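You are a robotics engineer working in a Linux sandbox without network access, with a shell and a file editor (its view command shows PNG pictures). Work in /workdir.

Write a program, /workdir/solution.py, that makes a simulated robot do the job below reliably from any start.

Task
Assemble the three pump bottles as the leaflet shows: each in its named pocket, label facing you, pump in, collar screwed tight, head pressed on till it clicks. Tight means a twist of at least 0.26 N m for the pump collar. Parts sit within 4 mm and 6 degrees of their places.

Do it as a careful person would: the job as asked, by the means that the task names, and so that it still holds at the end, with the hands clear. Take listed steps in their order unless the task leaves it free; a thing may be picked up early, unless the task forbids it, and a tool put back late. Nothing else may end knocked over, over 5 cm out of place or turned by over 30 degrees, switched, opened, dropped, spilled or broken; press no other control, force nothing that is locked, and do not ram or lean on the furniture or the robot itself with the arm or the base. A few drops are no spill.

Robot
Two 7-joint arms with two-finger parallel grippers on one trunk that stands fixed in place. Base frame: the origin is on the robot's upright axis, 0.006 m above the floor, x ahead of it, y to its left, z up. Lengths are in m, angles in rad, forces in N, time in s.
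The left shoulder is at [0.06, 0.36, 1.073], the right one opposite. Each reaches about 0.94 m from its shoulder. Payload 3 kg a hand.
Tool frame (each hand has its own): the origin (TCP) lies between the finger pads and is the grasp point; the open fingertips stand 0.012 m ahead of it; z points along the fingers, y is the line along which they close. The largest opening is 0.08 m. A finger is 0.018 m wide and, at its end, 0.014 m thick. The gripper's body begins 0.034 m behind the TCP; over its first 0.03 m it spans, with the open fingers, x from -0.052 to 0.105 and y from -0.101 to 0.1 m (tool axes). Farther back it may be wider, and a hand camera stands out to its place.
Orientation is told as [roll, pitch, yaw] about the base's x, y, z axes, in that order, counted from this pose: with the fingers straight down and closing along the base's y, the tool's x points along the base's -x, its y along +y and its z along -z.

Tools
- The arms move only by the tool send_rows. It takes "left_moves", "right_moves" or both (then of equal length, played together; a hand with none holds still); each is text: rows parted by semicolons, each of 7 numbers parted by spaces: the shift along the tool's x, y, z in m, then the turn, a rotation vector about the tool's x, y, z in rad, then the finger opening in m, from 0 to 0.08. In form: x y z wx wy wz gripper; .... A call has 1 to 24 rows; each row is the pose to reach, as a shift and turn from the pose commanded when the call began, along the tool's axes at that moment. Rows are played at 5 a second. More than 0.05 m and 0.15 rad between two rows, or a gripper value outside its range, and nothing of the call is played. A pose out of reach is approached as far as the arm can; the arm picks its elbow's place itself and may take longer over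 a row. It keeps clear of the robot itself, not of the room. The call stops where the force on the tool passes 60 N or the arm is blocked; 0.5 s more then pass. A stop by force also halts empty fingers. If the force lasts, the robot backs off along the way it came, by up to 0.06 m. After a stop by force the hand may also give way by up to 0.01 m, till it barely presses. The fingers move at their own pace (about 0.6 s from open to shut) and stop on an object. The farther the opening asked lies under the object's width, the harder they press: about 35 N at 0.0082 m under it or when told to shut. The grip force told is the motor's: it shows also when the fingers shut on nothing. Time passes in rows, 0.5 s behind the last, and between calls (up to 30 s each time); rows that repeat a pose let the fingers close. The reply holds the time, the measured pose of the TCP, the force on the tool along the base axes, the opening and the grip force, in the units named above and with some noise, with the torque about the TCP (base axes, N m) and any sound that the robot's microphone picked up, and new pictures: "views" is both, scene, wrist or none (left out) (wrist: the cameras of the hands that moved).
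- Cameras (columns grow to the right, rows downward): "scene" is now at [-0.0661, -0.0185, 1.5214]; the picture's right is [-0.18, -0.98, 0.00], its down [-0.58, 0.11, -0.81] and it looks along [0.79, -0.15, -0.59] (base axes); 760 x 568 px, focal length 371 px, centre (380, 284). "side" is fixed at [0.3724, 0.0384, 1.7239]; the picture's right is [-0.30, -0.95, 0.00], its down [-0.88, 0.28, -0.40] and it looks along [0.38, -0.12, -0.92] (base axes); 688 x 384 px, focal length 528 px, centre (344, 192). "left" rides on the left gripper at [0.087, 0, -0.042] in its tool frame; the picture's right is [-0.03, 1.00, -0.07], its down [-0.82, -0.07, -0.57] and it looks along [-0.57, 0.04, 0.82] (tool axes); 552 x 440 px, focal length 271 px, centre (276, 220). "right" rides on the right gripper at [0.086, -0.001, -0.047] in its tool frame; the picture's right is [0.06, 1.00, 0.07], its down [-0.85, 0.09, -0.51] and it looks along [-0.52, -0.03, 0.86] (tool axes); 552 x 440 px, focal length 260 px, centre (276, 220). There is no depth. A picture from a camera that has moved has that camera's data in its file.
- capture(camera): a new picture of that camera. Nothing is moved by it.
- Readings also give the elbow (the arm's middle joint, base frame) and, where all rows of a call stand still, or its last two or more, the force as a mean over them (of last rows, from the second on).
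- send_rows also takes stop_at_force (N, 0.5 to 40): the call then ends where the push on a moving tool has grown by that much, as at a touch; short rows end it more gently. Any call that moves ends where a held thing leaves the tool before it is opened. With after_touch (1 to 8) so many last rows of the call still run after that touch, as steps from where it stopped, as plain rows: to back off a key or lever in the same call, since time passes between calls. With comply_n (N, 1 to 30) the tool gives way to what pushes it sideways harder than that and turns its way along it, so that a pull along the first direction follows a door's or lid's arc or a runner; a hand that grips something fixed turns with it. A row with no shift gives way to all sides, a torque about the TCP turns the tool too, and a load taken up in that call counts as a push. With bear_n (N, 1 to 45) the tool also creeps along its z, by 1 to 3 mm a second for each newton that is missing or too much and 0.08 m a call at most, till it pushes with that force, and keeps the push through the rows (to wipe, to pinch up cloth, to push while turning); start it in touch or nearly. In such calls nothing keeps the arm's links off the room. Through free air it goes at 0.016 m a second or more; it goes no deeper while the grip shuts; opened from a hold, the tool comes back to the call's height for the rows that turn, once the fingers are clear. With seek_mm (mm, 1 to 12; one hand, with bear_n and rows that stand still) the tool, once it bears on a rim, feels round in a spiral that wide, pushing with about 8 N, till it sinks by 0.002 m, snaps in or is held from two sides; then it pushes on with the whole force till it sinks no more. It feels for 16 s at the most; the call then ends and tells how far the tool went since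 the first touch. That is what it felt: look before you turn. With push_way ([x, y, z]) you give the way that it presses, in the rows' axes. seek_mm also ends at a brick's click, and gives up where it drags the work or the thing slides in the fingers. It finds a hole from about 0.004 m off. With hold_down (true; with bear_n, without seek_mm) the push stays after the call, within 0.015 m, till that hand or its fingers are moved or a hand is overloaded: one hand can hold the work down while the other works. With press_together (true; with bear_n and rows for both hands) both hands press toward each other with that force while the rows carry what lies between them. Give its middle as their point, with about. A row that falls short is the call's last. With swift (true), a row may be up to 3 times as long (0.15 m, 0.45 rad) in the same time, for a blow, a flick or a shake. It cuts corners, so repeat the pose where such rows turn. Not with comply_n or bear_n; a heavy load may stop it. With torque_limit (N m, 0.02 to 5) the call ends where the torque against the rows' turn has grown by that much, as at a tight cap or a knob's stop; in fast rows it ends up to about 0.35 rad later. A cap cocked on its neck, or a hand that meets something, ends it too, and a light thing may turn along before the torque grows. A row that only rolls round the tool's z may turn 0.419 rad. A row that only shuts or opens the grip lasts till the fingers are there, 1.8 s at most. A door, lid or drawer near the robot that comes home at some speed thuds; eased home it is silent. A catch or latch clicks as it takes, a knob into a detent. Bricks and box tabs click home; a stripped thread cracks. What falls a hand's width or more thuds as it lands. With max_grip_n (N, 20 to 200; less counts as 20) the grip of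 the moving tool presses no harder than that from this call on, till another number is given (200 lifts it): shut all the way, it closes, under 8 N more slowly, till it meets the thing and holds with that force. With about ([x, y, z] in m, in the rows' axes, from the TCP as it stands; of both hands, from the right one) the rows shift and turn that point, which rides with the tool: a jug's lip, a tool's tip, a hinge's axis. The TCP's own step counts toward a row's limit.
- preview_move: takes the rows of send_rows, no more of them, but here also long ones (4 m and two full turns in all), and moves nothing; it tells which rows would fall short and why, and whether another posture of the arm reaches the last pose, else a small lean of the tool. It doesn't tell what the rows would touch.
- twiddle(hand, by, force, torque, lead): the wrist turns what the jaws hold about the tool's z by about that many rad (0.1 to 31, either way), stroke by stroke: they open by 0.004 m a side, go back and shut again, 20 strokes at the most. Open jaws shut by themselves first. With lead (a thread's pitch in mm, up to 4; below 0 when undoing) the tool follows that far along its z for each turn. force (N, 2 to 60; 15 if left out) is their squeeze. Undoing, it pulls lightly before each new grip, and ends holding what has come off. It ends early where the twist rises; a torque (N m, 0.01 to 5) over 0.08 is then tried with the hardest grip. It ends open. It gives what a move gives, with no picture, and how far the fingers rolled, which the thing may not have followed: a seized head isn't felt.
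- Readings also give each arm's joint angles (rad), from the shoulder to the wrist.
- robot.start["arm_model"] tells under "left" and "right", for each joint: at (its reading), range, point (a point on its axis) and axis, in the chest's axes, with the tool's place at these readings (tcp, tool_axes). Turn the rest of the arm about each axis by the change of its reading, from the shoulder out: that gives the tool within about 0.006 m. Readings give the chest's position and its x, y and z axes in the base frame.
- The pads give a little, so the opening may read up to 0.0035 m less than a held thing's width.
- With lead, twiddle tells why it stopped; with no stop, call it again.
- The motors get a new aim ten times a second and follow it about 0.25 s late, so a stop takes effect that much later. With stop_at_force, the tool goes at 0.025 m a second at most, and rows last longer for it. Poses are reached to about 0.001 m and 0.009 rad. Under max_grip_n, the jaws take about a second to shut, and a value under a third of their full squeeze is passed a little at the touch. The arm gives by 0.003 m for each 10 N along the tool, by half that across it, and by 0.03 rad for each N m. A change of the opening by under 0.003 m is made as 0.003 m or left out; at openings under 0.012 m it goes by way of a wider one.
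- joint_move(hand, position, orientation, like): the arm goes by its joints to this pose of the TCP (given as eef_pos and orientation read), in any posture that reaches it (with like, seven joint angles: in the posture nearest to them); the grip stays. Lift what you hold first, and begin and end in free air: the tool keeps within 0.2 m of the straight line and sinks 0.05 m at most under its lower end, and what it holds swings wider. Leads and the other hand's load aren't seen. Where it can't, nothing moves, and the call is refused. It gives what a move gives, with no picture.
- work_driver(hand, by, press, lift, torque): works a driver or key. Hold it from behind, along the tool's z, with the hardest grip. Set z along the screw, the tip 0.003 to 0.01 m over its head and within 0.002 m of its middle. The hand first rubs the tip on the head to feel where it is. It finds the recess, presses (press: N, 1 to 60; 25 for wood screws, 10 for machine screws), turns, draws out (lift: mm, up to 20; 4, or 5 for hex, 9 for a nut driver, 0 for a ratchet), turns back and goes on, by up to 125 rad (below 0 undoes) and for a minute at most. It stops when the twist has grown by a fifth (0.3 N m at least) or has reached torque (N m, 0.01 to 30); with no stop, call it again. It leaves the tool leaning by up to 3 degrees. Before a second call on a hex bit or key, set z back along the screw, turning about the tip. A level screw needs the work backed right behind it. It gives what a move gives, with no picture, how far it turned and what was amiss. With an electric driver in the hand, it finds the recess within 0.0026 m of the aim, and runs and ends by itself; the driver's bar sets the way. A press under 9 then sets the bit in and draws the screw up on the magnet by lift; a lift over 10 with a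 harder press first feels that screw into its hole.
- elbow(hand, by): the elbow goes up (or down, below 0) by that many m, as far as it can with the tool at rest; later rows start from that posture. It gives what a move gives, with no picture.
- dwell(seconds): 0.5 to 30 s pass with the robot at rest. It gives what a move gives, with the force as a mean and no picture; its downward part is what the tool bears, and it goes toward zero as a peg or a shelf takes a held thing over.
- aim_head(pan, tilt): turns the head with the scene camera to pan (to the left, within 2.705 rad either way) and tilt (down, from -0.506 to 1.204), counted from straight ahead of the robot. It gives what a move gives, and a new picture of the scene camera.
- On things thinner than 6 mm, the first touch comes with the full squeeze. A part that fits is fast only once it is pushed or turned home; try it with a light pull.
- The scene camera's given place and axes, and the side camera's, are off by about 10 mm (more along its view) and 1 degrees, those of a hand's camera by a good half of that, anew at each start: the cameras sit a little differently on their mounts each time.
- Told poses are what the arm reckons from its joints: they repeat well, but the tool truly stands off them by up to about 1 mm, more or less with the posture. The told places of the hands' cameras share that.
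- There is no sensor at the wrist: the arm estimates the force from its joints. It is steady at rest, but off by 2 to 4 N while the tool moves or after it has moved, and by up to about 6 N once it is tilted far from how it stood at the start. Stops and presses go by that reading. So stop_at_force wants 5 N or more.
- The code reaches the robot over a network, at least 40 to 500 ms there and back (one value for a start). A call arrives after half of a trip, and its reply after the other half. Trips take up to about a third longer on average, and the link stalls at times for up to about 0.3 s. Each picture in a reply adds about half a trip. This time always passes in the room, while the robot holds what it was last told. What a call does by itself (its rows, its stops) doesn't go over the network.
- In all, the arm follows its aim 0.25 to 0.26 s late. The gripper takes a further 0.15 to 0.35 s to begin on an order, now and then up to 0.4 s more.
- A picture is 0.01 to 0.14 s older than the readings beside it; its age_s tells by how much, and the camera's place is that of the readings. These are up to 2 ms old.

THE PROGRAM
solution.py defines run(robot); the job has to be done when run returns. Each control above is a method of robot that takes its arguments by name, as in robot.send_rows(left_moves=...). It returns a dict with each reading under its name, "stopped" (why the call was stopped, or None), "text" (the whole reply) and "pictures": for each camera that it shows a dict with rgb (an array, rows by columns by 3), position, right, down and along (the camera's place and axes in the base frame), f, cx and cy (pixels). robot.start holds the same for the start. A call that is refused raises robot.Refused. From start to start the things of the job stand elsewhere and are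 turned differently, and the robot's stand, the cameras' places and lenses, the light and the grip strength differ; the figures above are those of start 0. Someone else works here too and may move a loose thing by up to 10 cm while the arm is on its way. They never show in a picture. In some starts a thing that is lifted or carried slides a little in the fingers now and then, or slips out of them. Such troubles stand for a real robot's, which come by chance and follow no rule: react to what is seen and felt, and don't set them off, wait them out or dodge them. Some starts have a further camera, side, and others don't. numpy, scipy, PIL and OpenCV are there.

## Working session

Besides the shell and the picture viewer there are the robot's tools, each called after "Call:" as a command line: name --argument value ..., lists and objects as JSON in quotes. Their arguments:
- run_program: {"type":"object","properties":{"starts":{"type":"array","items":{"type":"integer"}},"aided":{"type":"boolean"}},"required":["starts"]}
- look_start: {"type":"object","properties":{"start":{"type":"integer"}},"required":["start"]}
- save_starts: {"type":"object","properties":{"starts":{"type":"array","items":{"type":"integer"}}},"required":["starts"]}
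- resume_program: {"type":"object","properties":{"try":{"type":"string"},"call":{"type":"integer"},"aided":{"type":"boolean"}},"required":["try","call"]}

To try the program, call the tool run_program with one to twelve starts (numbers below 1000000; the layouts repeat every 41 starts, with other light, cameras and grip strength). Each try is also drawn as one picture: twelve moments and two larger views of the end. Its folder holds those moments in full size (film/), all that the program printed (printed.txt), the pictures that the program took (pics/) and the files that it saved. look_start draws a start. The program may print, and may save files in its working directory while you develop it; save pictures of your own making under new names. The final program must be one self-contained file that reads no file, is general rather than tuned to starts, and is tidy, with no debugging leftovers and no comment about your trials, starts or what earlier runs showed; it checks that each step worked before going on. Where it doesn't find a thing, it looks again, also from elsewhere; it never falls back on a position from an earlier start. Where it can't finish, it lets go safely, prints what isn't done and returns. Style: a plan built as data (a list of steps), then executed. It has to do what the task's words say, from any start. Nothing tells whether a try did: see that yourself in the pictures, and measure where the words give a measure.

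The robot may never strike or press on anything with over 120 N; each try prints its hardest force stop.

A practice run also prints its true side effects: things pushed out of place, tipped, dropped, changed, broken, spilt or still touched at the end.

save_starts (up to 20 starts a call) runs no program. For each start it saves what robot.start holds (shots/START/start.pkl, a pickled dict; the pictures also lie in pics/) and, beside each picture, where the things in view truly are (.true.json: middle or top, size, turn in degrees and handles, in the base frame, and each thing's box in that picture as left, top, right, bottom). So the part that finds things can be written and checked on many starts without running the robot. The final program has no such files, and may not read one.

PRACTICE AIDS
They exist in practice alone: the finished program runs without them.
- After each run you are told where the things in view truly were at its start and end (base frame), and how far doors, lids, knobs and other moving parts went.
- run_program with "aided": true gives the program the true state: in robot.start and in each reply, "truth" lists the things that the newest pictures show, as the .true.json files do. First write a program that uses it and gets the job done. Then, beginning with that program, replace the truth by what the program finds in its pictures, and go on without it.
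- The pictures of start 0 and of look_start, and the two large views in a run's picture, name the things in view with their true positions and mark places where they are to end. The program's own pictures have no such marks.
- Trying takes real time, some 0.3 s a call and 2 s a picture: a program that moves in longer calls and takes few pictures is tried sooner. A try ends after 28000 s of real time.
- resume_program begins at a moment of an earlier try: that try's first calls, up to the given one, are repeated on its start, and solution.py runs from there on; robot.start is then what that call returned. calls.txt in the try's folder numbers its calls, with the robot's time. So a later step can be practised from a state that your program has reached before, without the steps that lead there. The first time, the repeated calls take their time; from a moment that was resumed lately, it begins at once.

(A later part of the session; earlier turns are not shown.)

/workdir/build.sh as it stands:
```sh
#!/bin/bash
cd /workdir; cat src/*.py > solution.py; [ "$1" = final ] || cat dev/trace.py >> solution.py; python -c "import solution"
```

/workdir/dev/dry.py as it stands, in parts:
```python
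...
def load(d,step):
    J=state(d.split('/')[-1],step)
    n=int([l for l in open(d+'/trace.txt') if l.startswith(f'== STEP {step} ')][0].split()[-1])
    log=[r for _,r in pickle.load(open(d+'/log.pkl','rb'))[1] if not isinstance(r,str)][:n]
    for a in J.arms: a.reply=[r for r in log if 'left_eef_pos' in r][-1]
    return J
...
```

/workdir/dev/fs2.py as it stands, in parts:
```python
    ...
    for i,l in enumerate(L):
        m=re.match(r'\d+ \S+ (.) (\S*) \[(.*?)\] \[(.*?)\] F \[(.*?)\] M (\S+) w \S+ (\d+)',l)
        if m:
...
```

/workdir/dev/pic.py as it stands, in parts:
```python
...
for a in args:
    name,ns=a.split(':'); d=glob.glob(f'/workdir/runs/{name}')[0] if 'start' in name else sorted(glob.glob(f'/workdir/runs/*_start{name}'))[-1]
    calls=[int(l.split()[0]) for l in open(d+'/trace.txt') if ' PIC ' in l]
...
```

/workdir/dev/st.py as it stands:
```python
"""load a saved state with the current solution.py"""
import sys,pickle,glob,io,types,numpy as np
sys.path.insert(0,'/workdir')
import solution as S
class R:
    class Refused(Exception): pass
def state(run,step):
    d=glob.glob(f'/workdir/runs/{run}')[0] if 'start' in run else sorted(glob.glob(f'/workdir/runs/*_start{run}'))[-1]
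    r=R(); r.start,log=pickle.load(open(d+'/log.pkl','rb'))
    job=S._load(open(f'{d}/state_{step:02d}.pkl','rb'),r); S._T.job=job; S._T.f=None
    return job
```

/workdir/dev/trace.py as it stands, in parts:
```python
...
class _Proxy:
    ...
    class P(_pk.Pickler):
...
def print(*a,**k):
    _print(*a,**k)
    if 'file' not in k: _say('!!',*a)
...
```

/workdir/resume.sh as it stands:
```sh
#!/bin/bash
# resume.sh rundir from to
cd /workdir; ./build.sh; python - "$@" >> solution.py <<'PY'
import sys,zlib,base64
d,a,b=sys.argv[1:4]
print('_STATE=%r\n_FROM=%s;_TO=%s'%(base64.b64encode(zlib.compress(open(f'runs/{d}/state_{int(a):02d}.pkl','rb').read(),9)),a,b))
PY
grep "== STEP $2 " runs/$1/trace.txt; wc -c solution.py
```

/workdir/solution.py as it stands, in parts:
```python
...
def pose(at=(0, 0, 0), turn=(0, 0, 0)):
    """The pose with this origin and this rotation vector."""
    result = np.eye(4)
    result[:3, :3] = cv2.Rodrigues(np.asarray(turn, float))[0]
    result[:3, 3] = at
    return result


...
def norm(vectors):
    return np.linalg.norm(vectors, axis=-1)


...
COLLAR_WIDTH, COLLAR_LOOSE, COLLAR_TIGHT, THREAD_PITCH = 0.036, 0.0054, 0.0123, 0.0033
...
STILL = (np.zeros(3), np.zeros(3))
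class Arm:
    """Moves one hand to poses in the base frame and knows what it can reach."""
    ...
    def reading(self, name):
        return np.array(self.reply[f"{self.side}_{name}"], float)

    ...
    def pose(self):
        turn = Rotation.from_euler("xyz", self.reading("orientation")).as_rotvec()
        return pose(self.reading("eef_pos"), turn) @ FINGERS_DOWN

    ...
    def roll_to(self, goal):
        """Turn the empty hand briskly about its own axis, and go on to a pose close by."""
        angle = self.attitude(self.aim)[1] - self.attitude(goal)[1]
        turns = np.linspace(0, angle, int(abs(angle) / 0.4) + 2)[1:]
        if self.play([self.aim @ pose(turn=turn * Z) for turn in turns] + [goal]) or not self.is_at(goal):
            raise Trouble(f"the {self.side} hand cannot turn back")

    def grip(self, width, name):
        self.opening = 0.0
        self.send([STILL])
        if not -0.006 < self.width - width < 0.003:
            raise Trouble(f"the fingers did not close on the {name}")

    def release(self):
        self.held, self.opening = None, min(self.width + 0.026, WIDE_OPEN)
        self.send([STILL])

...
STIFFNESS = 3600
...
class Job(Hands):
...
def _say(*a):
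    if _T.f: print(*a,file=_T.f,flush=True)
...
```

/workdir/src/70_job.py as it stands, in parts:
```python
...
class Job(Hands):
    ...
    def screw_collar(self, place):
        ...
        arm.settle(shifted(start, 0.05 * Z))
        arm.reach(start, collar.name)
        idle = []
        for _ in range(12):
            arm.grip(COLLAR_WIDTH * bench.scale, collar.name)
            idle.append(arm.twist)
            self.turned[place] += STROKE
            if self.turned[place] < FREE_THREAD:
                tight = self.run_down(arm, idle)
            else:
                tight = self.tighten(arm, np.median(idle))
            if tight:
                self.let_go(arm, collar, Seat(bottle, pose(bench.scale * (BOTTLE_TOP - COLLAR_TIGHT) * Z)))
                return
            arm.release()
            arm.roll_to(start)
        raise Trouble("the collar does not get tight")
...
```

View /workdir/view/a.png

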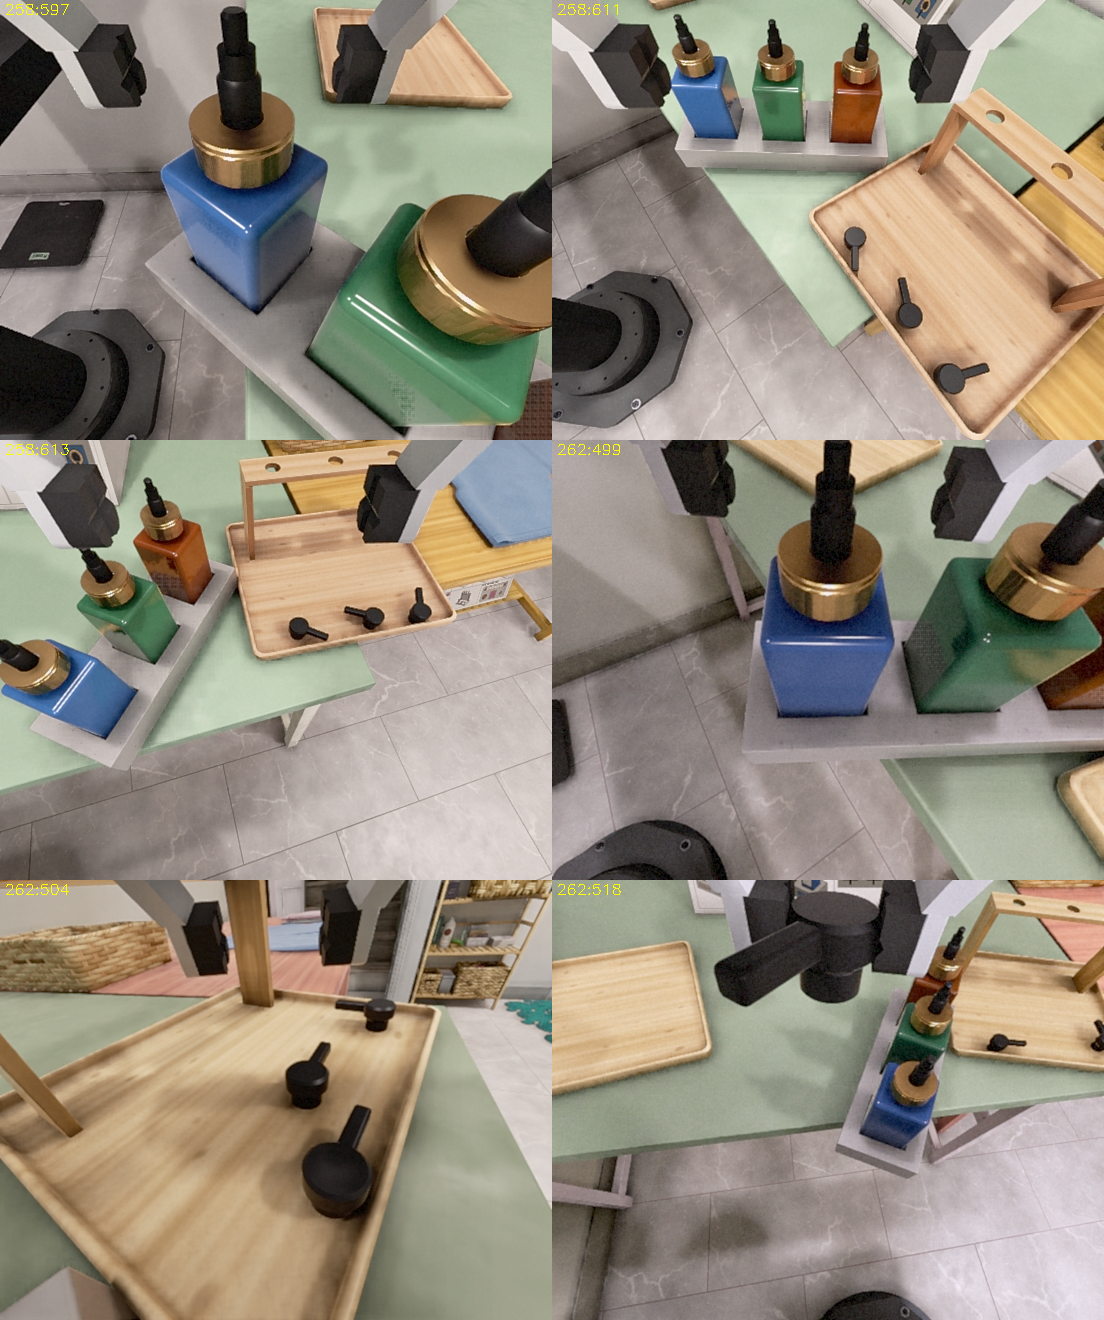

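View /workdir/view/b.png

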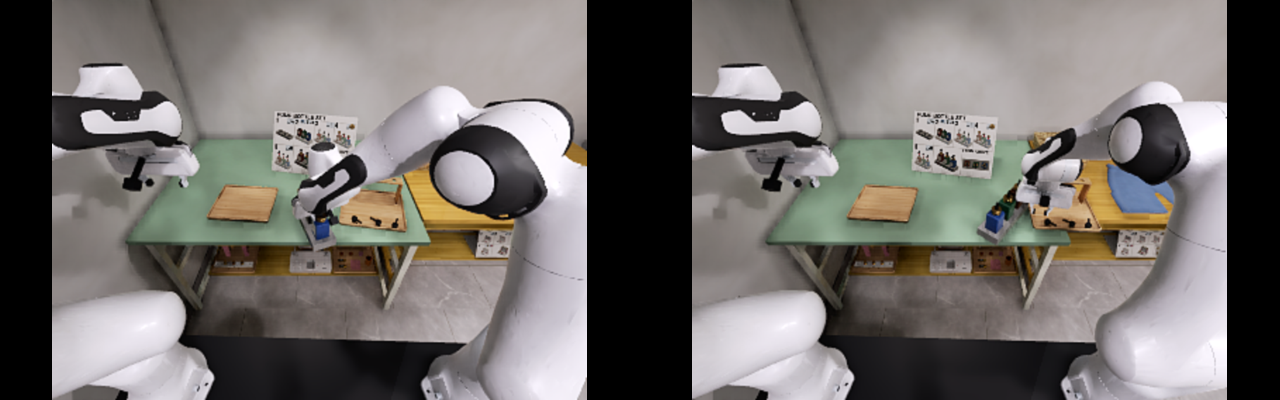

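```bash
cd /workdir && cat dev/ts.py; python dev/ts.py 042 | cut -c1-260; for s in 258 262; do grep -E "STEP (8|9|1[0-4]) |spot holder" runs/042_start$s/trace.txt | sed -n '/STEP 8/,/STEP 14/p' | cut -c1-70; done
```

```text
import glob,re,sys,numpy as np
for d in sorted(sum((glob.glob('/workdir/runs/'+p+'*') for p in sys.argv[1:]),[])):
    try: L=open(d+'/trace.txt').read().split('\n')
    except: continue
    out=[];T=[];sp=[]
    for i,l in enumerate(L):
        m=re.match(r'\d+ \S+ (.) \S*tighten \[(.*?)\] \[(.*?)\] F \[(.*?)\] M (\S+) w \S+ (\d+)',l)
        if m:
            T.append((float(m[3].split(',')[2]),float(m[4].split(',')[2]),float(m[5]),int(m[6])))
            if 'limit at' in l: sp.append((len(T),re.search(r'limit at (\d+)',l)[1]))
        elif 'screw_collar.let_go.picture' in l and T:
            s=re.search(r'moved \[(.*?)\] (\S+)',L[i+1]); y=np.array([t[0] for t in T]); dy=-np.diff(y); dy=np.where(abs(dy)<.2,dy,0); c=np.append(np.cumsum(dy[::-1])[::-1],0)
            out.append('n%d M%.2f mv%.0f/%s%s'%(len(T),np.mean([t[2] for t in T[-3:-1]]),np.linalg.norm([float(x) for x in s[1].split()]),s[2],''.join(' !%s@%.1f'%(f,c[k-1]) for k,f in sp))); g=T[-1][3]; T=[];sp=[]
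    if out: print(d[-12:],'g',g,' | '.join(out))
042_start252 g 59 n62 M0.93 mv2/-0.4 | n67 M0.61 mv0/0.3 | n64 M0.53 mv1/0.1
042_start253 g 53 n46 M0.58 mv0/-0.2 | n48 M0.54 mv1/-0.3 | n49 M0.50 mv2/0.2
042_start254 g 55 n42 M0.66 mv2/-0.1 | n43 M0.66 mv2/-1.9 | n42 M0.68 mv0/-0.3
042_start255 g 44 n41 M0.56 mv1/0.2 | n41 M0.58 mv2/0.2 | n41 M0.57 mv1/-0.7
042_start256 g 55 n42 M0.60 mv1/-0.1 | n44 M0.55 mv1/0.2 | n44 M0.55 mv1/0.2
042_start257 g 33 n52 M0.58 mv0/0.3 | n52 M0.46 mv1/-0.0 | n53 M0.51 mv1/0.2
042_start258 g 64 n77 M0.65 mv17/-11.1 | n75 M0.48 mv1/-7.0 | n106 M0.58 mv0/0.0
042_start259 g 53 n63 M0.56 mv1/-0.3 | n62 M0.53 mv1/-0.2 | n63 M0.62 mv0/-0.2
042_start260 g 63 n18 M0.52 mv1/-0.3 | n20 M0.57 mv3/-0.9 | n18 M0.53 mv1/0.1
042_start261 g 53 n61 M0.50 mv1/0.3 | n61 M0.53 mv1/-0.3 | n60 M0.51 mv1/-0.1
042_start262 g 66 n62 M0.65 mv0/0.0 | n55 M0.60 mv1/-11.9 | n78 M0.49 mv0/0.0
042_start263 g 47 n69 M0.49 mv2/-1.0 | n71 M0.44 mv2/-0.1 | n73 M0.47 mv1/-1.1
== STEP 8 lay the left collar on after call 161
   spot holder True 0.70 moved [-0.1 -0.5  0. ] 0.0 no truth 0.2s
   spot holder True 0.70 moved [0.  0.8 0. ] -0.6 no truth 0.3s
== STEP 9 screw the left collar tight after call 176
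   spot holder True 0.74 moved [-0.9 -0.1  0. ] 0.2 no truth 0.2s
   spot holder True 0.55 moved [-17.3   2.2   0. ] -11.1 no truth 0.2s
== STEP 10 lay the middle collar on after call 284
   spot holder True 0.71 moved [-0.7  0.6  0. ] -0.6 no truth 0.2s
   spot holder True 0.56 moved [0.7 0.5 0. ] 0.1 no truth 0.2s
== STEP 11 screw the middle collar tight after call 306
   spot holder True 0.76 moved [-0.6 -0.2  0. ] -0.3 no truth 0.3s
   spot holder True 0.70 moved [-0.6 -0.1  0. ] -7.0 no truth 0.3s
== STEP 12 lay the right collar on after call 412
   spot holder True 0.70 moved [-0.4 -0.7  0. ] -0.0 no truth 0.3s
   spot holder True 0.72 moved [0.4 0.1 0. ] -0.1 no truth 0.2s
   spot holder True 0.71 moved [-0.1  0.   0. ] 0.1 no truth 0.2s
   spot holder True 0.61 moved [ 0.3 -0.   0. ] 0.6 no truth 0.3s
== STEP 13 screw the right collar tight after call 458
   spot holder True 0.74 moved [-0.2 -0.5  0. ] -0.4 no truth 0.3s
   spot holder False 0.33 moved [0. 0. 0.] 0.0 no truth 0.3s
== STEP 14 put the left head on after call 598
== STEP 8 lay the left collar on after call 160
   spot holder True 0.63 moved [ 1.2 -0.6  0. ] 0.8 no truth 0.2s
   spot holder True 0.54 moved [-0.9  0.3  0. ] -0.6 no truth 0.3s
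== STEP 9 screw the left collar tight after call 174
   spot holder True 0.73 moved [-2.2  0.8  0. ] -0.6 no truth 0.3s
   spot holder False 0.40 moved [0. 0. 0.] 0.0 no truth 0.2s
== STEP 10 lay the middle collar on after call 269
   spot holder False 0.14 moved [0. 0. 0.] 0.0 no truth 0.2s
   spot holder True 0.66 moved [-40.7   9.1   5. ] -27.1 no truth 69.1
   spot holder True 0.51 moved [0.9 0.6 0. ] -0.2 no truth 0.3s
   spot holder False 0.39 moved [0. 0. 0.] 0.0 no truth 0.3s
== STEP 11 screw the middle collar tight after call 292
   spot holder True 0.50 moved [0.3 1.4 0. ] 0.1 no truth 0.3s
   spot holder True 0.44 moved [ 1.  -1.1  0. ] -11.9 no truth 0.2s
== STEP 12 lay the right collar on after call 375
   spot holder True 0.55 moved [-0.9 -2.2  0. ] 0.6 no truth 0.2s
   spot holder False 0.40 moved [0. 0. 0.] 0.0 no truth 0.2s
== STEP 13 screw the right collar tight after call 391
   spot holder True 0.54 moved [1.1 1.3 0. ] -0.5 no truth 0.3s
   spot holder False 0.32 moved [0. 0. 0.] 0.0 no truth 0.3s
== STEP 14 put the left head on after call 500
```

```bash
cd /workdir && cat > dev/tt.py <<'E'
"""tt.py run step: twist/press series of a tightening"""
import sys,re,glob
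for a in sys.argv[1:]:
    name,step=a.split(':'); d=glob.glob(f'/workdir/runs/{name}')[0] if 'start' in name else sorted(glob.glob(f'/workdir/runs/*_start{name}'))[-1]
    t=open(d+'/trace.txt').read().split(f'== STEP {step} ')[1].split('== STEP')[0]; o=a
    for l in t.split('\n'):
        m=re.match(r'\d+ \S+ (.) (\S*) \[(.*?)\] \[(.*?)\] F \[(.*?)\] M (\S+) w \S+ (\d+)',l)
        if not m: continue
        F=[float(x) for x in m[5].split(',')]; M=round(float(m[6])*100)
        if m[2].endswith('grip'): o+=f'\n  G{M}:'
        elif m[2].endswith('run_down'): o+=f' R{M}'
        elif 'tighten' in m[2]: o+=f' {M}/{F[2]:.0f}'+'!'*('limit' in l)
    print(re.sub(r'(R-?\d+)\n ',r'\1',o))
E
python dev/tt.py 262:9 262:13 258:9 258:13
```

```text
262:9
  G16: R13 G-7: R21 G6: R12 G-1: R11 G2: 8/16 1/22 0/23 13/28 9/28 8/25 4/26 2/26 0/27 15/27 16/27 15/29 17/26 12/28 25/26 5/27 2/28 -2/24 -11/29 20/25 6/30 7/27 9/26 7/26 7/31 10/2
  G9: 4/18 8/22 7/22 8/24 8/28 13/25 24/26 21/26 19/26 13/28 14/27 16/25 8/29 4/27 9/27 9/30 17/26 14/28 11/26 19/29 25/27 21/27 29/26 40/29 49/38 49/35 55/37 18/1
  G3: 3/16 26/21 30/24 40/34 60/36 59/37 70/40 18/2
262:13
  G18: R9 G3: R11 G-4: R6 G-1: R9 G11: 10/20 4/23 14/25 9/25 4/27 9/24 8/26 17/26 6/28 -7/26 2/26 7/28 4/26 -1/26 -7/29 -4/26 6/27 7/25 6/27 7/27 5/28 -7/25 -3/27 11/26 5/25 4/2
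  G1: -3/15 3/23 -4/24 5/26 10/25 10/27 3/27 10/28 2/26 -18/27 -8/25 -8/26 -9/27 7/26 8/25 3/30 5/26 15/26 -2/26 10/26 7/26 18/28 24/27 30/28 31/34 36/36 28/37 3/3
  G-5: 0/17 22/22 9/24 6/25 31/27 25/34 27/35 19/38 16/38 16/34 31/30 40/36 36/38 49/39 35/39 29/38 37/40 48/40 35/40 35/40 48/39 50/38 49/40 34/2
258:9
  G20: R20 G2: R20 G24: R16 G15: R18 G2: 1/17 13/22 25/23 28/24 31/25 18/26 22/28 21/27 28/27 8/27 22/26 15/26 11/28 12/27 18/27 12/28 5/26 26/25 11/27 13/26 14/24 26/27 12/29 25/27 26/25 35/2
  G18: 17/17 14/22 19/23 22/24 13/26 14/26 26/27 23/28 25/27 24/26 10/25 21/26 33/29 23/25 21/26 7/29 19/26 19/25 6/29 16/26 15/27 18/26 23/26 22/27 11/25 14/3
  G15: 16/16 31/20 22/23 10/25 16/27 25/28 18/25 16/27 31/25 41/27 37/32 32/36 27/37 25/33 41/27 37/34 41/36 54/41 58/38 48/39 56/38 50/38 58/39 71/39 21/3
258:13
  G28: R11 G18: R16 G15: R26 G26: R19 G22: 28/20 17/24 13/24 20/25 34/26 12/28 6/28 12/25 10/28 32/28 26/25 17/27 28/27 38/26 34/27 30/34 19/31 32/29 29/27 38/26 28/26 33/27 31/26 27/28 25/26 34/29 21/2
  G22: 23/18 32/25 28/25 21/25 18/26 19/27 20/28 24/26 11/25 21/28 25/24 19/28 21/26 15/26 19/27 19/26 11/25 10/27 27/29 33/26 14/26 9/28 27/27 21/26 17/29 12/1
  G37: 29/19 24/23 28/27 29/27 18/26 -1/26 27/26 26/26 19/28 24/25 15/27 26/26 26/26 34/26 26/26 38/29 20/27 37/27 45/27 57/34 54/36 51/40 53/40 57/40 51/39 42/39 37/38 34/41 37/33 52/29 52/36 49/36 44/40 22/2
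  G12: 9/18 16/25 27/26 36/26 48/26 55/34 61/36 59/39 54/40 41/39 59/38 51/37 54/40 73/39 62/40 50/41 50/39 67/40 25/2
```

```bash
cd /workdir && python dev/ts.py 02 03 | cut -c1-130 | tail -50; ./resume.sh 042_start262 9 10; cat >> solution.py <<'E'
def _EXTRA(job):
    s0=Arm.send
    def send(s,rows,**k):
        r=s0(s,rows,**k)
        if _sys._getframe(1).f_code.co_name in('tighten','run_down'):
            T=s.robot.r.capture(camera='scene').get('truth') or []
            T=T if any('holder' in x['name'] for x in T) else s.robot.r.capture(camera=s.side).get('truth')
            c=min((x for x in T if 'collar' in x['name']),key=lambda x:norm(x['centre']-s.pose[:3,3]),default=None)
            _say('   TRUE',[(x['yaw'],x['tilt']) for x in T if 'holder' in x['name']],c and (c['yaw'],c['centre'][2]))
        return r
    Arm.send=send
E
```

```text
027_start212 g 34 n80 M0.47 mv2/0.3 | n48 M0.60 mv0/0.1 | n58 M0.39 mv1/0.0
027_start213 g 41 n52 M0.43 mv1/0.3 | n41 M0.49 mv1/0.1 | n43 M0.57 mv1/0.4 !60@0.3
029_start207 g 65 n44 M0.39 mv3/-0.6 !60@0.4 | n44 M0.42 mv3/-1.1 !60@0.4 | n41 M0.43 mv0/-0.1
029_start214 g 60 n41 M0.51 mv3/-0.2 | n40 M0.54 mv2/-0.9 | n41 M0.40 mv6/-4.0
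029_start215 g 36 n46 M0.70 mv2/-0.6 | n48 M0.49 mv2/-0.2 | n47 M0.37 mv3/0.3
029_start217 g 32 n68 M0.65 mv1/0.5 | n74 M0.24 mv1/-0.0 | n72 M0.24 mv1/-0.3
029_start218 g 51 n66 M0.56 mv1/-0.2 | n59 M0.59 mv1/-0.2 | n63 M0.42 mv2/-0.1 !60@0.1 !60@0.1
029_start219 g 34 n24 M0.38 mv1/-0.3 | n28 M0.71 mv1/-0.2 !60@0.6 | n28 M0.30 mv1/0.1
030_start211 g 33 n64 M0.71 mv1/-0.5 | n64 M0.47 mv0/0.1
030_start216 g 64 n52 M0.76 mv1/0.5 | n52 M0.61 mv4/-1.3
030_start220 g 37 n69 M0.82 mv0/-0.1
030_start221 g 38 n60 M0.66 mv8/-2.7
030_start222 g 49 n66 M0.56 mv1/-0.1 | n66 M0.56 mv0/0.0
030_start223 g 48 n49 M0.47 mv5/-1.0
030_start224 g 54 n45 M0.43 mv1/-0.2 | n48 M0.46 mv1/-0.1
030_start225 g 60 n45 M0.53 mv1/-0.6 !62@0.3 !60@0.3 !60@0.3 | n37 M0.66 mv0/0.3
031_start211 g 33 n65 M0.73 mv2/-1.1 !71@0.4 | n62 M0.54 mv1/0.1 | n62 M0.47 mv1/-0.2
031_start226 g 51 n42 M0.56 mv1/-0.5 !60@0.4 | n39 M0.58 mv1/0.2 !60@0.3 | n45 M0.48 mv0/-0.5 !60@0.4 !60@0.4 !60@0.4
031_start227 g 44 n45 M0.57 mv3/-0.6 | n45 M0.41 mv1/-0.4 | n46 M0.60 mv2/-1.5
031_start228 g 62 n44 M0.36 mv0/0.6 | n44 M0.66 mv1/-0.4 | n45 M0.55 mv3/-1.9
031_start229 g 49 n31 M0.55 mv2/-1.2 | n32 M0.46 mv1/-0.4 | n36 M0.71 mv6/-3.4
031_start230 g 44 n46 M0.68 mv2/0.5 | n48 M0.70 mv2/0.0 !60@0.3 | n49 M0.48 mv1/-0.4
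032_start226 g 51 n41 M0.70 mv2/-0.2 !64@0.4 | n40 M0.65 mv1/0.2 !60@0.4 | n46 M0.72 mv0/-0.4 !60@0.4 !60@0.4
032_start232 g 66 n27 M0.58 mv1/0.2 | n26 M0.81 mv1/1.0 | n33 M0.68 mv3/-1.2 !60@0.4 !60@0.4 !60@0.4
032_start233 g 43 n42 M0.45 mv0/-0.1 | n42 M0.57 mv2/-0.2 | n42 M0.44 mv1/-0.4
032_start234 g 55 n38 M0.52 mv1/0.5 | n38 M0.48 mv1/-0.0 | n36 M0.53 mv1/0.1
032_start235 g 59 n37 M0.55 mv2/-0.8 | n35 M0.36 mv1/-0.4 | n37 M0.39 mv3/-2.8
034_start231 g 61 n61 M0.40 mv1/0.1 | n62 M0.54 mv1/-0.3 | n61 M0.70 mv1/-0.3
034_start232 g 65 n26 M0.74 mv1/-0.6 | n25 M0.77 mv1/-0.1 | n27 M0.54 mv1/-0.1
034_start236 g 64 n68 M0.48 mv1/0.2 | n70 M0.44 mv1/-0.2 | n67 M0.47 mv0/-0.4
034_start237 g 64 n26 M0.86 mv0/-0.8 !73@0.4 | n27 M0.72 mv1/-0.1 !82@0.3 !61@0.3 | n24 M0.78 mv0/0.2
034_start238 g 43 n61 M0.55 mv0/-0.4 !86@0.4 !77@0.4 !60@0.3 !60@0.3 !70@0.3 | n57 M0.66 mv2/-0.1 | n58 M0.69 mv1/-0.4
034_start239 g 57 n57 M0.93 mv0/-0.6 | n62 M0.80 mv1/-0.1 !60@0.3 | n61 M0.93 mv1/0.1
035_start238 g 43 n54 M0.45 mv1/0.6
036_start214 g 60 n41 M0.51 mv11/-7.6
037_start214 g 60 n43 M0.39 mv5/-4.0
038_start237 g 65 n28 M0.60 mv1/-0.1 | n24 M0.74 mv0/0.1 | n25 M0.69 mv1/-0.0
038_start238 g 40 n63 M0.51 mv1/-1.3 | n57 M0.52 mv1/-0.0 | n68 M0.66 mv1/-0.9
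038_start240 g 49 n59 M0.57 mv1/-0.6 | n62 M0.55 mv1/-0.1 | n57 M0.60 mv1/0.3
038_start241 g 51 n61 M0.50 mv1/-0.5 | n72 M0.50 mv1/-0.1 | n74 M0.50 mv1/-0.7
038_start242 g 46 n28 M0.73 mv8/-6.5 | n24 M0.84 mv2/-2.9 | n20 M0.71 mv1/-0.2
038_start243 g 60 n67 M0.49 mv2/-1.5 | n66 M0.26 mv1/-0.8 | n63 M0.55 mv2/-0.7
039_start215 g 36 n53 M0.54 mv0/-0.5 | n45 M0.54 mv1/-0.1 | n55 M0.48 mv2/0.4
039_start244 g 44 n27 M0.59 mv1/0.0 | n26 M0.39 mv2/0.1 | n33 M0.55 mv1/0.1
039_start246 g 41 n63 M0.46 mv0/0.1 | n60 M0.56 mv1/-0.2 | n60 M0.52 mv2/-0.9
039_start247 g 42 n20 M0.45 mv0/0.0 | n21 M0.51 mv1/0.0 | n20 M0.47 mv1/-0.5
039_start248 g 42 n46 M0.48 mv1/0.4 | n44 M0.59 mv1/-0.5 | n42 M0.69 mv0/0.9
039_start249 g 54 n48 M0.59 mv1/-0.2 | n48 M0.61 mv1/-0.3 | n47 M0.63 mv1/0.2
039_start250 g 46 n117 M0.45 mv1/-0.5 | n60 M0.35 mv0/-0.3 | n53 M0.39 mv1/-1.0
039_start251 g 34 n25 M0.51 mv1/-0.2 | n31 M0.49 mv1/-0.1 | n25 M0.47 mv1/0.0
== STEP 9 screw the left collar tight after call 174
122062 solution.py
```

Call:
resume_program --try "042_start262" --call 174 --aided true

```text
start 262: the program ran to its end; ended at 459 s after 143 calls; force stops 0; side effects: none; picture: runs/043_start262/film.png
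truly, at the start (base frame, m): stone bottle holder middle [0.804, 0.108, 0.757], turned -138.0 degrees; brown shampoo bottle middle [0.801, 0.445, 0.802], turned -150.0 degrees; pump with dip tube middle [0.816, -0.152, 0.823], turned 116.0 degrees; green conditioner bottle middle [0.681, 0.462, 0.802], turned 175.0 degrees; pump with dip tube middle [0.796, -0.224, 0.823], turned 42.0 degrees; blue body wash bottle middle [0.738, 0.346, 0.802], turned 50.0 degrees; pump with dip tube middle [0.777, -0.296, 0.823], turned -23.0 degrees; pump collar middle [0.739, -0.124, 0.752], turned -67.0 degrees; pump head middle [0.658, -0.128, 0.755], turned -14.0 degrees; pump collar middle [0.717, -0.224, 0.752], turned -153.0 degrees; pump head middle [0.68, -0.187, 0.755], turned -9.0 degrees; pump collar middle [0.712, -0.279, 0.752], turned -143.0 degrees; pump head middle [0.653, -0.284, 0.755], turned 79.0 degrees; bottle tray middle [0.763, 0.411, 0.747], turned -78.0 degrees; pump tray middle [0.734, -0.207, 0.799], turned -105.0 degrees
truly, at the end (base frame, m): stone bottle holder middle [0.632, 0.109, 0.757], turned -92.0 degrees; brown shampoo bottle middle [0.635, 0.193, 0.807], turned -94.0 degrees; pump with dip tube middle [0.629, 0.024, 0.829], turned 152.0 degrees; green conditioner bottle middle [0.632, 0.11, 0.807], turned -93.0 degrees; pump with dip tube middle [0.635, 0.192, 0.829], turned 99.0 degrees; blue body wash bottle middle [0.628, 0.025, 0.807], turned -92.0 degrees; pump with dip tube middle [0.633, 0.109, 0.829], turned 13.0 degrees; pump collar middle [0.635, 0.193, 0.861], turned -78.0 degrees; pump head middle [0.658, -0.131, 0.755], turned -14.0 degrees; pump collar middle [0.717, -0.227, 0.752], turned -153.0 degrees; pump head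 middle [0.68, -0.19, 0.755], turned -9.0 degrees; pump collar middle [0.711, -0.281, 0.752], turned -143.0 degrees; pump head middle [0.653, -0.286, 0.755], turned 78.0 degrees; bottle tray middle [0.763, 0.411, 0.747], turned -78.0 degrees
clock 458.8 calls 85 cpu 3
```

```bash
cd /workdir && cat > dev/tv.py <<'E'
import sys,re
t=open(f'/workdir/runs/{sys.argv[1]}/trace.txt').read(); o=''
for l in t.split('\n'):
    m=re.match(r'\d+ \S+ (.) (\S*) \[(.*?)\] \[(.*?)\] F \[(.*?)\] M (\S+) w \S+ (\d+)',l)
    if m:
        F=[float(x) for x in m[5].split(',')]; M=round(float(m[6])*100); y=float(m[4].split(',')[2])*57.3
        o+=f'\n{m[2].split(".")[-1][:4]} y{y:.0f} M{M} F{F[0]:.0f},{F[1]:.0f},{F[2]:.0f}'+'!'*('limit' in l)
    elif 'TRUE' in l: o+=' '+re.sub(r'[\[\](),]|\.0\b','',l.split('TRUE')[1])
print('\n'.join(o.split('\n')[-int(sys.argv[2]):]))
E
python dev/tv.py 043_start262 26
```

```text
tigh y-39 M1 F-3,1,24  -91 0 25 0.862
tigh y-45 M8 F-3,2,26  -91 0 19 0.862
tigh y-51 M0 F-3,0,28  -91 0 14 0.862
tigh y-57 M18 F-2,2,27  -91 0 8 0.862
tigh y-63 M12 F-2,1,28  -91 0 2 0.861
tigh y-68 M8 F-1,0,27  -91 0 -4 0.861
tigh y-74 M16 F0,-1,26  -91 0 -10 0.861
tigh y-80 M5 F-1,1,27  -91 0 -15 0.861
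tigh y-85 M0 F-0,1,27  -91 0 -21 0.861
tigh y-91 M2 F-1,-0,29  -91 0 -27 0.861
tigh y-97 M6 F-0,1,24  -91 0 -32 0.861
tigh y-103 M3 F-1,2,29  -91 0 -38 0.861
tigh y-108 M5 F0,2,26  -91 0 -44 0.861
tigh y-114 M2 F0,1,25  -91 0 -50 0.861
tigh y-120 M9 F-1,1,28  -91 0 -55 0.861
tigh y-126 M12 F-1,1,28  -91 0 -61 0.861
tigh y-131 M14 F-2,2,28  -91 0 -67 0.861
tigh y-137 M41 F0,1,26  -91 0 -72 0.861
tigh y-137 M47 F-2,2,35  -91 0 -73 0.861
tigh y-139 M46 F-1,0,36  -92 0 -74 0.861
tigh y-141 M52 F-3,2,39  -92 0 -76 0.861
tigh y-143 M69 F-2,2,39  -92 0 -78 0.861
tigh y-143 M30 F2,0,2  -92 0 -78 0.861
rele y-143 M22 F2,1,-0
move y-143 M-1 F0,2,-0
move y-143 M16 F3,-1,-2
```

```bash
cd /workdir && sed -n 1,31p src/16_parts.py; cat src/10_geometry.py | grep -E "^def |^[A-Z_, ]* = |^class "; grep -n -A6 "def tool_pose" src/10_geometry.py; cat dev/dry.py | head -50
```

```text
# ---------------------------------------------------------------- the kit and the hand
# Nominal sizes; the kit's true scale is measured. A part's front is its -y.

POCKET_PITCH, POCKET_FLOOR, HOLDER_TOP = 0.084, 0.010, 0.036
BOTTLE_TOP, STEM_TOP, PUMP_GRIP, TUBE_LENGTH = 0.116, 0.036, 0.0175, 0.108
TRAY_FLOOR, RACK_LINE, RACK_TOP = 0.005, 0.065, 0.120
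COLLAR_WIDTH, COLLAR_LOOSE, COLLAR_TIGHT, THREAD_PITCH = 0.036, 0.0054, 0.0123, 0.0033
HEAD_WIDTH, HEAD_GRIP, HEAD_TOP, HEAD_DEPTH = 0.025, 0.019, 0.022, 0.0093
FINGERTIP = 0.012
COLOURS = ("brown", "green", "blue")
ROW, SIDES = (-1, 0, 1), (-1, 1)

HOLDER = Shape(box(0.2596, 0.0916, 0.0007, HOLDER_TOP, "pale"),
               *(box(0.0533, 0.0533, HOLDER_TOP, HOLDER_TOP, "black", x=place * POCKET_PITCH) for place in ROW),
               period=np.pi)
BOTTLES = {colour: Shape(box(0.052, 0.052, 0, 0.1, colour, rounding=0.006), rod(0.0137, 0.1, 0.1155),
                         rod(0.0091, BOTTLE_TOP, BOTTLE_TOP, "black"), period=np.pi / 2, tip=np.pi / 2)
           for colour in COLOURS}
PUMP = Shape(rod(0.0024, -TUBE_LENGTH, -0.04), rod(0.0075, -0.032, 0), rod(0.0134, 0, 0.002, "pale"),
             rod(0.0066, 0.002, 0.0188, "black"), rod(0.0054, 0.018, 0.027, "black"),
             rod(0.0034, 0.026, 0.0352, "black"), period=0)
COLLAR = Shape(rod(0.018, 0, 0.017, "brass"), rod(0.0071, 0.017, 0.017, "black"), period=0)
HEAD = Shape(rod(0.009, 0.0005, 0.012, "black"), rod(0.0125, 0.012, 0.02, "black"),
             rod(0.0105, 0.02, HEAD_TOP, "black"), box(0.008, 0.03, 0.0145, 0.0214, "black", y=-0.023, rounding=0.0015),
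             tip=0.46)
PUMP_TRAY = Shape(box(0.27, 0.23, 0.0135, 0.0135, "wood"), box(0.22, 0.04, 0.114, RACK_TOP, "wood", y=RACK_LINE),
                  *(box(0.008, 0.04, TRAY_FLOOR, 0.114, x=side * 0.106, y=RACK_LINE) for side in SIDES),
                  *(box(0.005, 0.23, 0, 0.016, None, x=side * 0.1325) for side in SIDES),
                  *(box(0.27, 0.005, 0, 0.016, None, y=side * 0.1125) for side in SIDES))

class Trouble(Exception):
class OutOfReach(Trouble):
X, Y, Z = np.eye(3)
ALL_ROUND = np.arange(24) * np.pi / 12
def pose(at=(0, 0, 0), turn=(0, 0, 0)):
def upright(x, y, z, yaw=0.0):
def shifted(frame, by):
def inverse(frame):
def carry(frame, points):
def turn_of(frame):
def yaw_of(frame):
def tilt_of(frame):
def apart(first, second):
def wrap(angle, period=2 * np.pi):
def norm(vectors):
def unit(vectors):
def dot(first, second):
def level(angle):
def angle_between(first, second):
def swing(start, end):
FINGERS_DOWN = pose(turn=np.pi * Y)
def tool_pose(at, yaw=0.0, lean=0.0):
108:def tool_pose(at, yaw=0.0, lean=0.0):
109-    """Fingers down at a point; a positive lean lowers the camera's side of the hand."""
110-    return pose(at, yaw * Z) @ pose(turn=-lean * Y) @ FINGERS_DOWN
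"""kinematic dry runs of mount() with randomly moved parts: dry.py kind seed n"""
from st import *
import time,collections
from scipy.spatial.transform import Rotation
def setpose(a,T):
    a.reply={**a.reply,a.side+'_eef_pos':T[:3,3].copy(),a.side+'_orientation':Rotation.from_matrix((T@S.inverse(S.FINGERS_DOWN))[:3,:3]).as_euler('xyz'),a.side+'_width':a.opening or getattr(a,'w',0)}; a.aim=T
    if a.held: a.held.pose=T@a.held_pose
G={'min':1,'on':True}
def play(a,poses,**k):
    import sys
    B=S._T.job.bench
    if sys._getframe(2).f_code.co_name in('travel','park'): G['min']=min(G['min'],B.clearance_of(a,poses))
    setpose(a,poses[-1])
def grip(a,w,n): a.opening=0.; a.w=w; setpose(a,a.pose)
def release(a): a.held,a.opening=None,min(a.width+.026,.08); setpose(a,a.pose)
def spot(B,t,*a,**k): t.lost=False; t.agreement=1; return True
def sits(J,p,seat,v): p.pose=seat.pose; p.lost=False; return True
S.Arm.play=play; S.Arm.grip=grip; S.Arm.release=release; S.Arm.fold=lambda a:setpose(a,a.home); S.Arm.keep_elbow_up=S.Arm.picture=lambda a:None; S.Arm.shove=lambda a,s:None
S.Bench.spot=spot; S.Bench.spot_in_hand=S.Bench.refresh_tray=lambda *a:None; S.Hands.sits=sits; S.Hands.push_onto_stem=staticmethod(lambda a,g:setpose(a,g))
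def load(d,step):
    J=state(d.split('/')[-1],step)
    n=int([l for l in open(d+'/trace.txt') if l.startswith(f'== STEP {step} ')][0].split()[-1])
    log=[r for _,r in pickle.load(open(d+'/log.pkl','rb'))[1] if not isinstance(r,str)][:n]
    for a in J.arms: a.reply=[r for r in log if 'left_eef_pos' in r][-1]
    return J
def one(args):
    d,step,kind,seed=args; rng=np.random.default_rng(seed)
    try: J=load(d,step)
    except Exception as e: return
    B=J.bench; parts=[t for t in B.things if t.kind==kind and t.rests_on is B.tray]
    if not parts: return
    p=parts[seed%len(parts)]; old=p.pose; place=S.PLAN[step].arguments[1]
    others=np.vstack([t.to_base(t.shape.points) for t in B.things if t is not p]); others=others[others[:,2]<B.table+.03]
    while 1:
        p.pose=S.shifted(old,rng.uniform(.05,.1)*S.level(rng.uniform(0,6.3)))@S.pose(turn=rng.uniform(-.5,.5)*S.Z*(kind=='head'))
        P=p.to_base(p.shape.points)
        if (abs(B.tray.to_own(P)[:,:2])<(.127,.107)).all() and S.norm((others[:,None]-P[::3])[...,:2]).min()>.008: break
    where=(B.tray.to_own(p.at)[:2].round(3),round(np.degrees(S.yaw_of(S.inverse(B.tray.pose)@p.pose))))
    for q in parts:
        if q is not p: J.chosen['x',id(q)]=q
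    G['min']=1; t0=time.time()
    try: J.mount(kind,place); r='ok'
    except S.Trouble as e: r=str(e).replace(p.name,kind)
    if r!='ok' or G['min']<0 or time.time()-t0>25: print(d[-12:],step,seed,r,*where,'gap %.3f %.0fs'%(G['min'],time.time()-t0),flush=True)
    return r
if __name__=='__main__':
    import multiprocessing as mp
    kind=sys.argv[1]; jobs=[(d,step,kind) for d in sorted(glob.glob('/workdir/runs/'+(sys.argv[4] if len(sys.argv)>4 else '03[1-9]*'))) for step in {'head':(20,),'collar':(8,12)}[kind] for k in range(int(sys.argv[3]))]
    with mp.Pool() as P: print(collections.Counter(P.map(one,[(*j,int(sys.argv[2])+i) for i,j in enumerate(jobs)],1)))
```

```bash
cd /workdir && python - <<'E'
import re
for name,step,n in(('262',9,24),('262',13,32),('258',13,38)):
    t=open(f'runs/042_start{name}/trace.txt').read().split(f'== STEP {step} ')[1].split('== STEP')[0]; o=[]
    for l in t.split('\n'):
        m=re.match(r'\d+ \S+ (.) (\S*) \[(.*?)\] \[(.*?)\] F \[(.*?)\] M (\S+) w \S+ (\d+)',l)
        if m and ('tighten' in m[2] or 'grip' in m[2]):
            F=[float(x) for x in m[5].split(',')]; P=[float(x)*1e3 for x in m[3].split(',')]
            o.append('%sy%.0f M%.0f F%.0f,%.0f,%.0f z%.1f'%('G '*('grip' in m[2]),float(m[4].split(',')[2])*57.3,float(m[6])*100,*F,P[2]%10)); h=m[1]
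    print(name,step,h,' | '.join(o[-n:]))
E
```

```text
262 9 l y-97 M4 F0,3,27 z8.8 | y-103 M9 F0,2,27 z8.8 | y-108 M9 F0,2,30 z8.7 | y-114 M17 F3,4,26 z8.7 | y-120 M14 F2,4,28 z8.6 | y-126 M11 F3,4,26 z8.6 | y-131 M19 F3,4,29 z8.6 | y-137 M25 F2,2,27 z8.5 | y-143 M21 F0,2,27 z8.8 | y-148 M29 F-0,2,26 z8.8 | y-154 M40 F1,3,29 z8.9 | y-154 M49 F-1,1,38 z9.0 | y-156 M49 F-1,1,35 z8.9 | y-158 M55 F-2,1,37 z8.5 | y-158 M18 F2,2,1 z8.3 | G y-23 M3 F2,1,-2 z1.6 | y-23 M3 F-1,-0,16 z1.5 | y-28 M26 F0,2,21 z1.1 | y-34 M30 F-1,-1,24 z1.1 | y-34 M40 F-3,0,34 z1.5 | y-36 M60 F-2,0,36 z1.3 | y-38 M59 F1,0,37 z1.3 | y-40 M70 F-1,2,40 z1.3 | y-40 M18 F2,0,2 z1.8
262 13 r y-2 M18 F-1,1,28 z5.4 | y-8 M24 F2,1,27 z5.4 | y-13 M30 F-0,1,28 z5.4 | y-14 M31 F-1,-1,34 z5.3 | y-16 M36 F1,0,36 z5.3 | y-18 M28 F-0,-0,37 z5.4 | y-17 M3 F1,1,3 z5.8 | G y118 M-5 F1,0,-1 z6.6 | y118 M0 F-1,-2,17 z6.5 | y113 M22 F0,0,22 z6.5 | y107 M9 F1,-0,24 z6.4 | y101 M6 F0,2,25 z6.5 | y96 M31 F0,-0,27 z6.5 | y95 M25 F-1,-2,34 z6.5 | y93 M27 F-0,0,35 z6.2 | y91 M19 F-1,-1,38 z6.2 | y89 M16 F1,0,38 z6.3 | y83 M16 F0,0,34 z6.2 | y77 M31 F1,1,30 z6.3 | y77 M40 F-0,0,36 z6.2 | y75 M36 F1,0,38 z6.3 | y73 M49 F-0,2,39 z6.3 | y71 M35 F0,1,39 z6.3 | y69 M29 F0,1,38 z6.3 | y67 M37 F0,1,40 z6.2 | y65 M48 F1,1,40 z6.3 | y63 M35 F1,2,40 z6.3 | y61 M35 F1,2,40 z6.2 | y60 M48 F2,2,39 z6.2 | y57 M50 F1,2,38 z6.3 | y55 M49 F1,2,40 z6.3 | y56 M34 F1,2,2 z6.5
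258 13 r y48 M20 F1,0,27 z4.5 | y42 M37 F-0,1,27 z4.5 | y36 M45 F-1,-2,27 z4.5 | y36 M57 F-3,-3,34 z4.5 | y34 M54 F0,-2,36 z4.4 | y32 M51 F-2,-2,40 z4.5 | y30 M53 F0,-1,40 z4.5 | y27 M57 F1,-1,40 z4.5 | y26 M51 F2,-2,39 z4.4 | y23 M42 F-0,-3,39 z4.6 | y21 M37 F-0,-2,38 z4.2 | y19 M34 F-0,-2,41 z4.2 | y14 M37 F2,0,33 z4.3 | y8 M52 F1,-1,29 z4.4 | y7 M52 F-0,-1,36 z4.4 | y6 M49 F1,-3,36 z4.3 | y4 M44 F2,-1,40 z4.3 | y4 M22 F-0,-0,2 z4.9 | G y139 M12 F-1,-1,0 z5.2 | y139 M9 F-2,-2,18 z5.4 | y133 M16 F-1,-1,25 z5.2 | y128 M27 F0,-1,26 z5.3 | y122 M36 F0,-1,26 z5.3 | y116 M48 F-2,1,26 z5.1 | y116 M55 F1,-1,34 z5.0 | y114 M61 F1,-0,36 z5.1 | y112 M59 F-0,-2,39 z5.2 | y110 M54 F0,-2,40 z5.2 | y108 M41 F-1,-1,39 z5.2 | y106 M59 F-1,-3,38 z5.2 | y104 M51 F-1,0,37 z5.2 | y102 M54 F-0,-0,40 z5.2 | y100 M73 F-2,0,39 z5.2 | y98 M62 F2,1,40 z5.1 | y96 M50 F-0,-0,41 z5.1 | y94 M50 F0,-1,39 z5.1 | y92 M67 F0,-0,40 z5.1 | y92 M25 F-1,1,2 z5.6
```

```bash
cd /workdir && cat > dev/tn.py <<'E'
import glob,re,numpy as np
free=[];rest=[];end=[]
for d in sorted(glob.glob('/workdir/runs/03[89]*')+glob.glob('/workdir/runs/042*')):
    for t in open(d+'/trace.txt').read().split('== STEP')[1:]:
        if 'collar tight' not in t.split('\n')[0]: continue
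        S=[];G=[]
        for l in t.split('\n'):
            m=re.match(r'\d+ \S+ (.) (\S*) \[(.*?)\] \[(.*?)\] F \[(.*?)\] M (\S+) w \S+ (\d+)',l)
            if m: S.append((m[2].split('.')[-1],float(m[6]),float(m[5].split(',')[2]),float(m[4].split(',')[2]),float(m[3].split(',')[2]),int(m[7])))
        T=[s for s in S if s[0]=='tighten']
        if len(T)>35: free.append([s[1] for s in T[1:21]])
        k=max(i for i,s in enumerate(S) if s[0]=='tighten')
        rest.append((S[k][1],S[k+1][1]))
        j=max(i for i,s in enumerate(S) if s[0]=='grip')
        base=np.mean([s[1] for s in T[:-10]]) if len(T)>14 else np.nan
        end.append((d[-3:],S[k][5],np.mean([s[1] for s in S[k-2:k]]),(S[k][1]+S[k+1][1])/2,base,(S[j][4]-S[k][4])*1e3,k-j))
free=np.array(free); print('mean',free.mean(),'sd',free.std(),'sd of means',free.mean(1).std())
print('semivariogram',[round(np.sqrt(np.mean((free[:,k:]-free[:,:-k])**2)/2),3) for k in (1,2,3,4,6,9,12)])
r=np.array(rest); print('bear1 vs released',(r[:,0]-r[:,1]).mean(),(r[:,0]-r[:,1]).std()/2**.5)
E=np.array([e[1:] for e in end]); net=E[:,1]-E[:,2]; print('held-released',np.sort(net).round(2)); print('held-base',np.nanmean(E[:,1]-E[:,3]),'released-base',np.nanmean(E[:,2]-E[:,3]),np.nanstd(E[:,2]-E[:,3]))
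print('sink',[(int(e[0]),round(e[4],1),int(e[5])) for e in E[np.argsort(-E[:,4])[:8]]])
E
python dev/tn.py
```

```text
mean 0.035416666666666666 sd 0.1012364874385164 sd of means 0.07564523374865656
semivariogram [np.float64(0.06), np.float64(0.066), np.float64(0.066), np.float64(0.068), np.float64(0.069), np.float64(0.07), np.float64(0.074)]
bear1 vs released 0.06846153846153846 0.0692549815210663
held-released [0.2  0.24 0.26 0.36 0.36 0.38 0.39 0.39 0.4  0.4  0.4  0.42 0.42 0.43
 0.43 0.43 0.44 0.44 0.44 0.45 0.45 0.46 0.46 0.46 0.46 0.47 0.47 0.47
 0.48 0.48 0.48 0.48 0.48 0.48 0.48 0.48 0.49 0.49 0.49 0.49 0.5  0.51
 0.51 0.51 0.51 0.51 0.51 0.52 0.52 0.52 0.53 0.53 0.53 0.53 0.54 0.54
 0.54 0.55 0.55 0.55 0.55 0.56 0.56 0.56 0.57 0.57 0.58 0.58 0.6  0.6
 0.6  0.61 0.62 0.62 0.63 0.64 0.64 0.68]
held-base 0.5139703563120759 released-base 0.021406253747973374 0.06563458998686106
sink [(36, np.float64(5.8), 24), (42, np.float64(4.7), 20), (34, np.float64(3.7), 31), (33, np.float64(3.6), 27), (47, np.float64(3.6), 28), (44, np.float64(3.5), 33), (44, np.float64(3.3), 27), (55, np.float64(3.0), 16)]
```

```bash
cd /workdir && cat >> dev/tn.py <<'E'
print([end[i] for i in np.argsort(net)[:4]])
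E
python dev/tn.py | tail -1 | sed 's/np.float64//g' | cut -c1-600; ./resume.sh 042_start262 9 10; cat > dev/e30.py <<'E'
def _EXTRA(job):
    t0=Job.tighten
    def true(s):
        T=s.robot.r.capture(camera=s.side).get('truth')
        c=min((x for x in T if 'collar' in x['name']),key=lambda x:norm(x['centre']-s.pose[:3,3]),default=None)
        b=min((x for x in T if x['name'].endswith('bottle')),key=lambda x:norm(x['centre']-s.pose[:3,3]),default=None)
        _say('   TRUE',[x['yaw'] for x in T if 'holder' in x['name']],b and b['yaw'],c and b and c['yaw']-b['yaw'])
    def tighten(arm,idle):
        if not t0(arm,idle): return False
        arm.release(); arm.roll_to(arm.pose@pose(turn=-1.2*Z)); arm.grip(COLLAR_WIDTH,'c')
        for _ in range(3): arm.send([STILL]*12)
        true(arm)
        arm.send([(press / STIFFNESS * Z, 0 * Z) for press in (15, 25, 35)])
        for press in (27,40,50):
            for _ in range(3): arm.send([(np.clip((press-arm.reading("ft_force")[2]) / STIFFNESS, -0.004, 0.004) * Z, 0 * Z)])
            for _ in range(4):
                arm.send([(np.clip((press-arm.reading("ft_force")[2]) / STIFFNESS, -0.004, 0.004) * Z, 0.05 * Z)]*9); true(arm)
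        arm.send([(0 * Z, -0.05 * Z)] * 12)
        arm.send([(0 * Z, 0 * Z)] * 5, bear_n=1); arm.release(); arm.send([STILL]*12); true(arm)
        return True
    Job.tighten=staticmethod(tighten)
E
cat dev/e30.py >> solution.py
```

```text
[('243', 61, (0.255), 0.055, (-0.09035714285714287), 1.8000000000000238, 12), ('262', 66, (0.495), 0.25, (0.09691176470588238), 0.10000000000010001, 24), ('242', 46, (0.715), 0.45, (0.369), 1.7000000000000348, 20), ('258', 64, (0.48000000000000004), 0.125, (0.21830769230769229), 0.6000000000000449, 19)]
== STEP 9 screw the left collar tight after call 174
122062 solution.py
```

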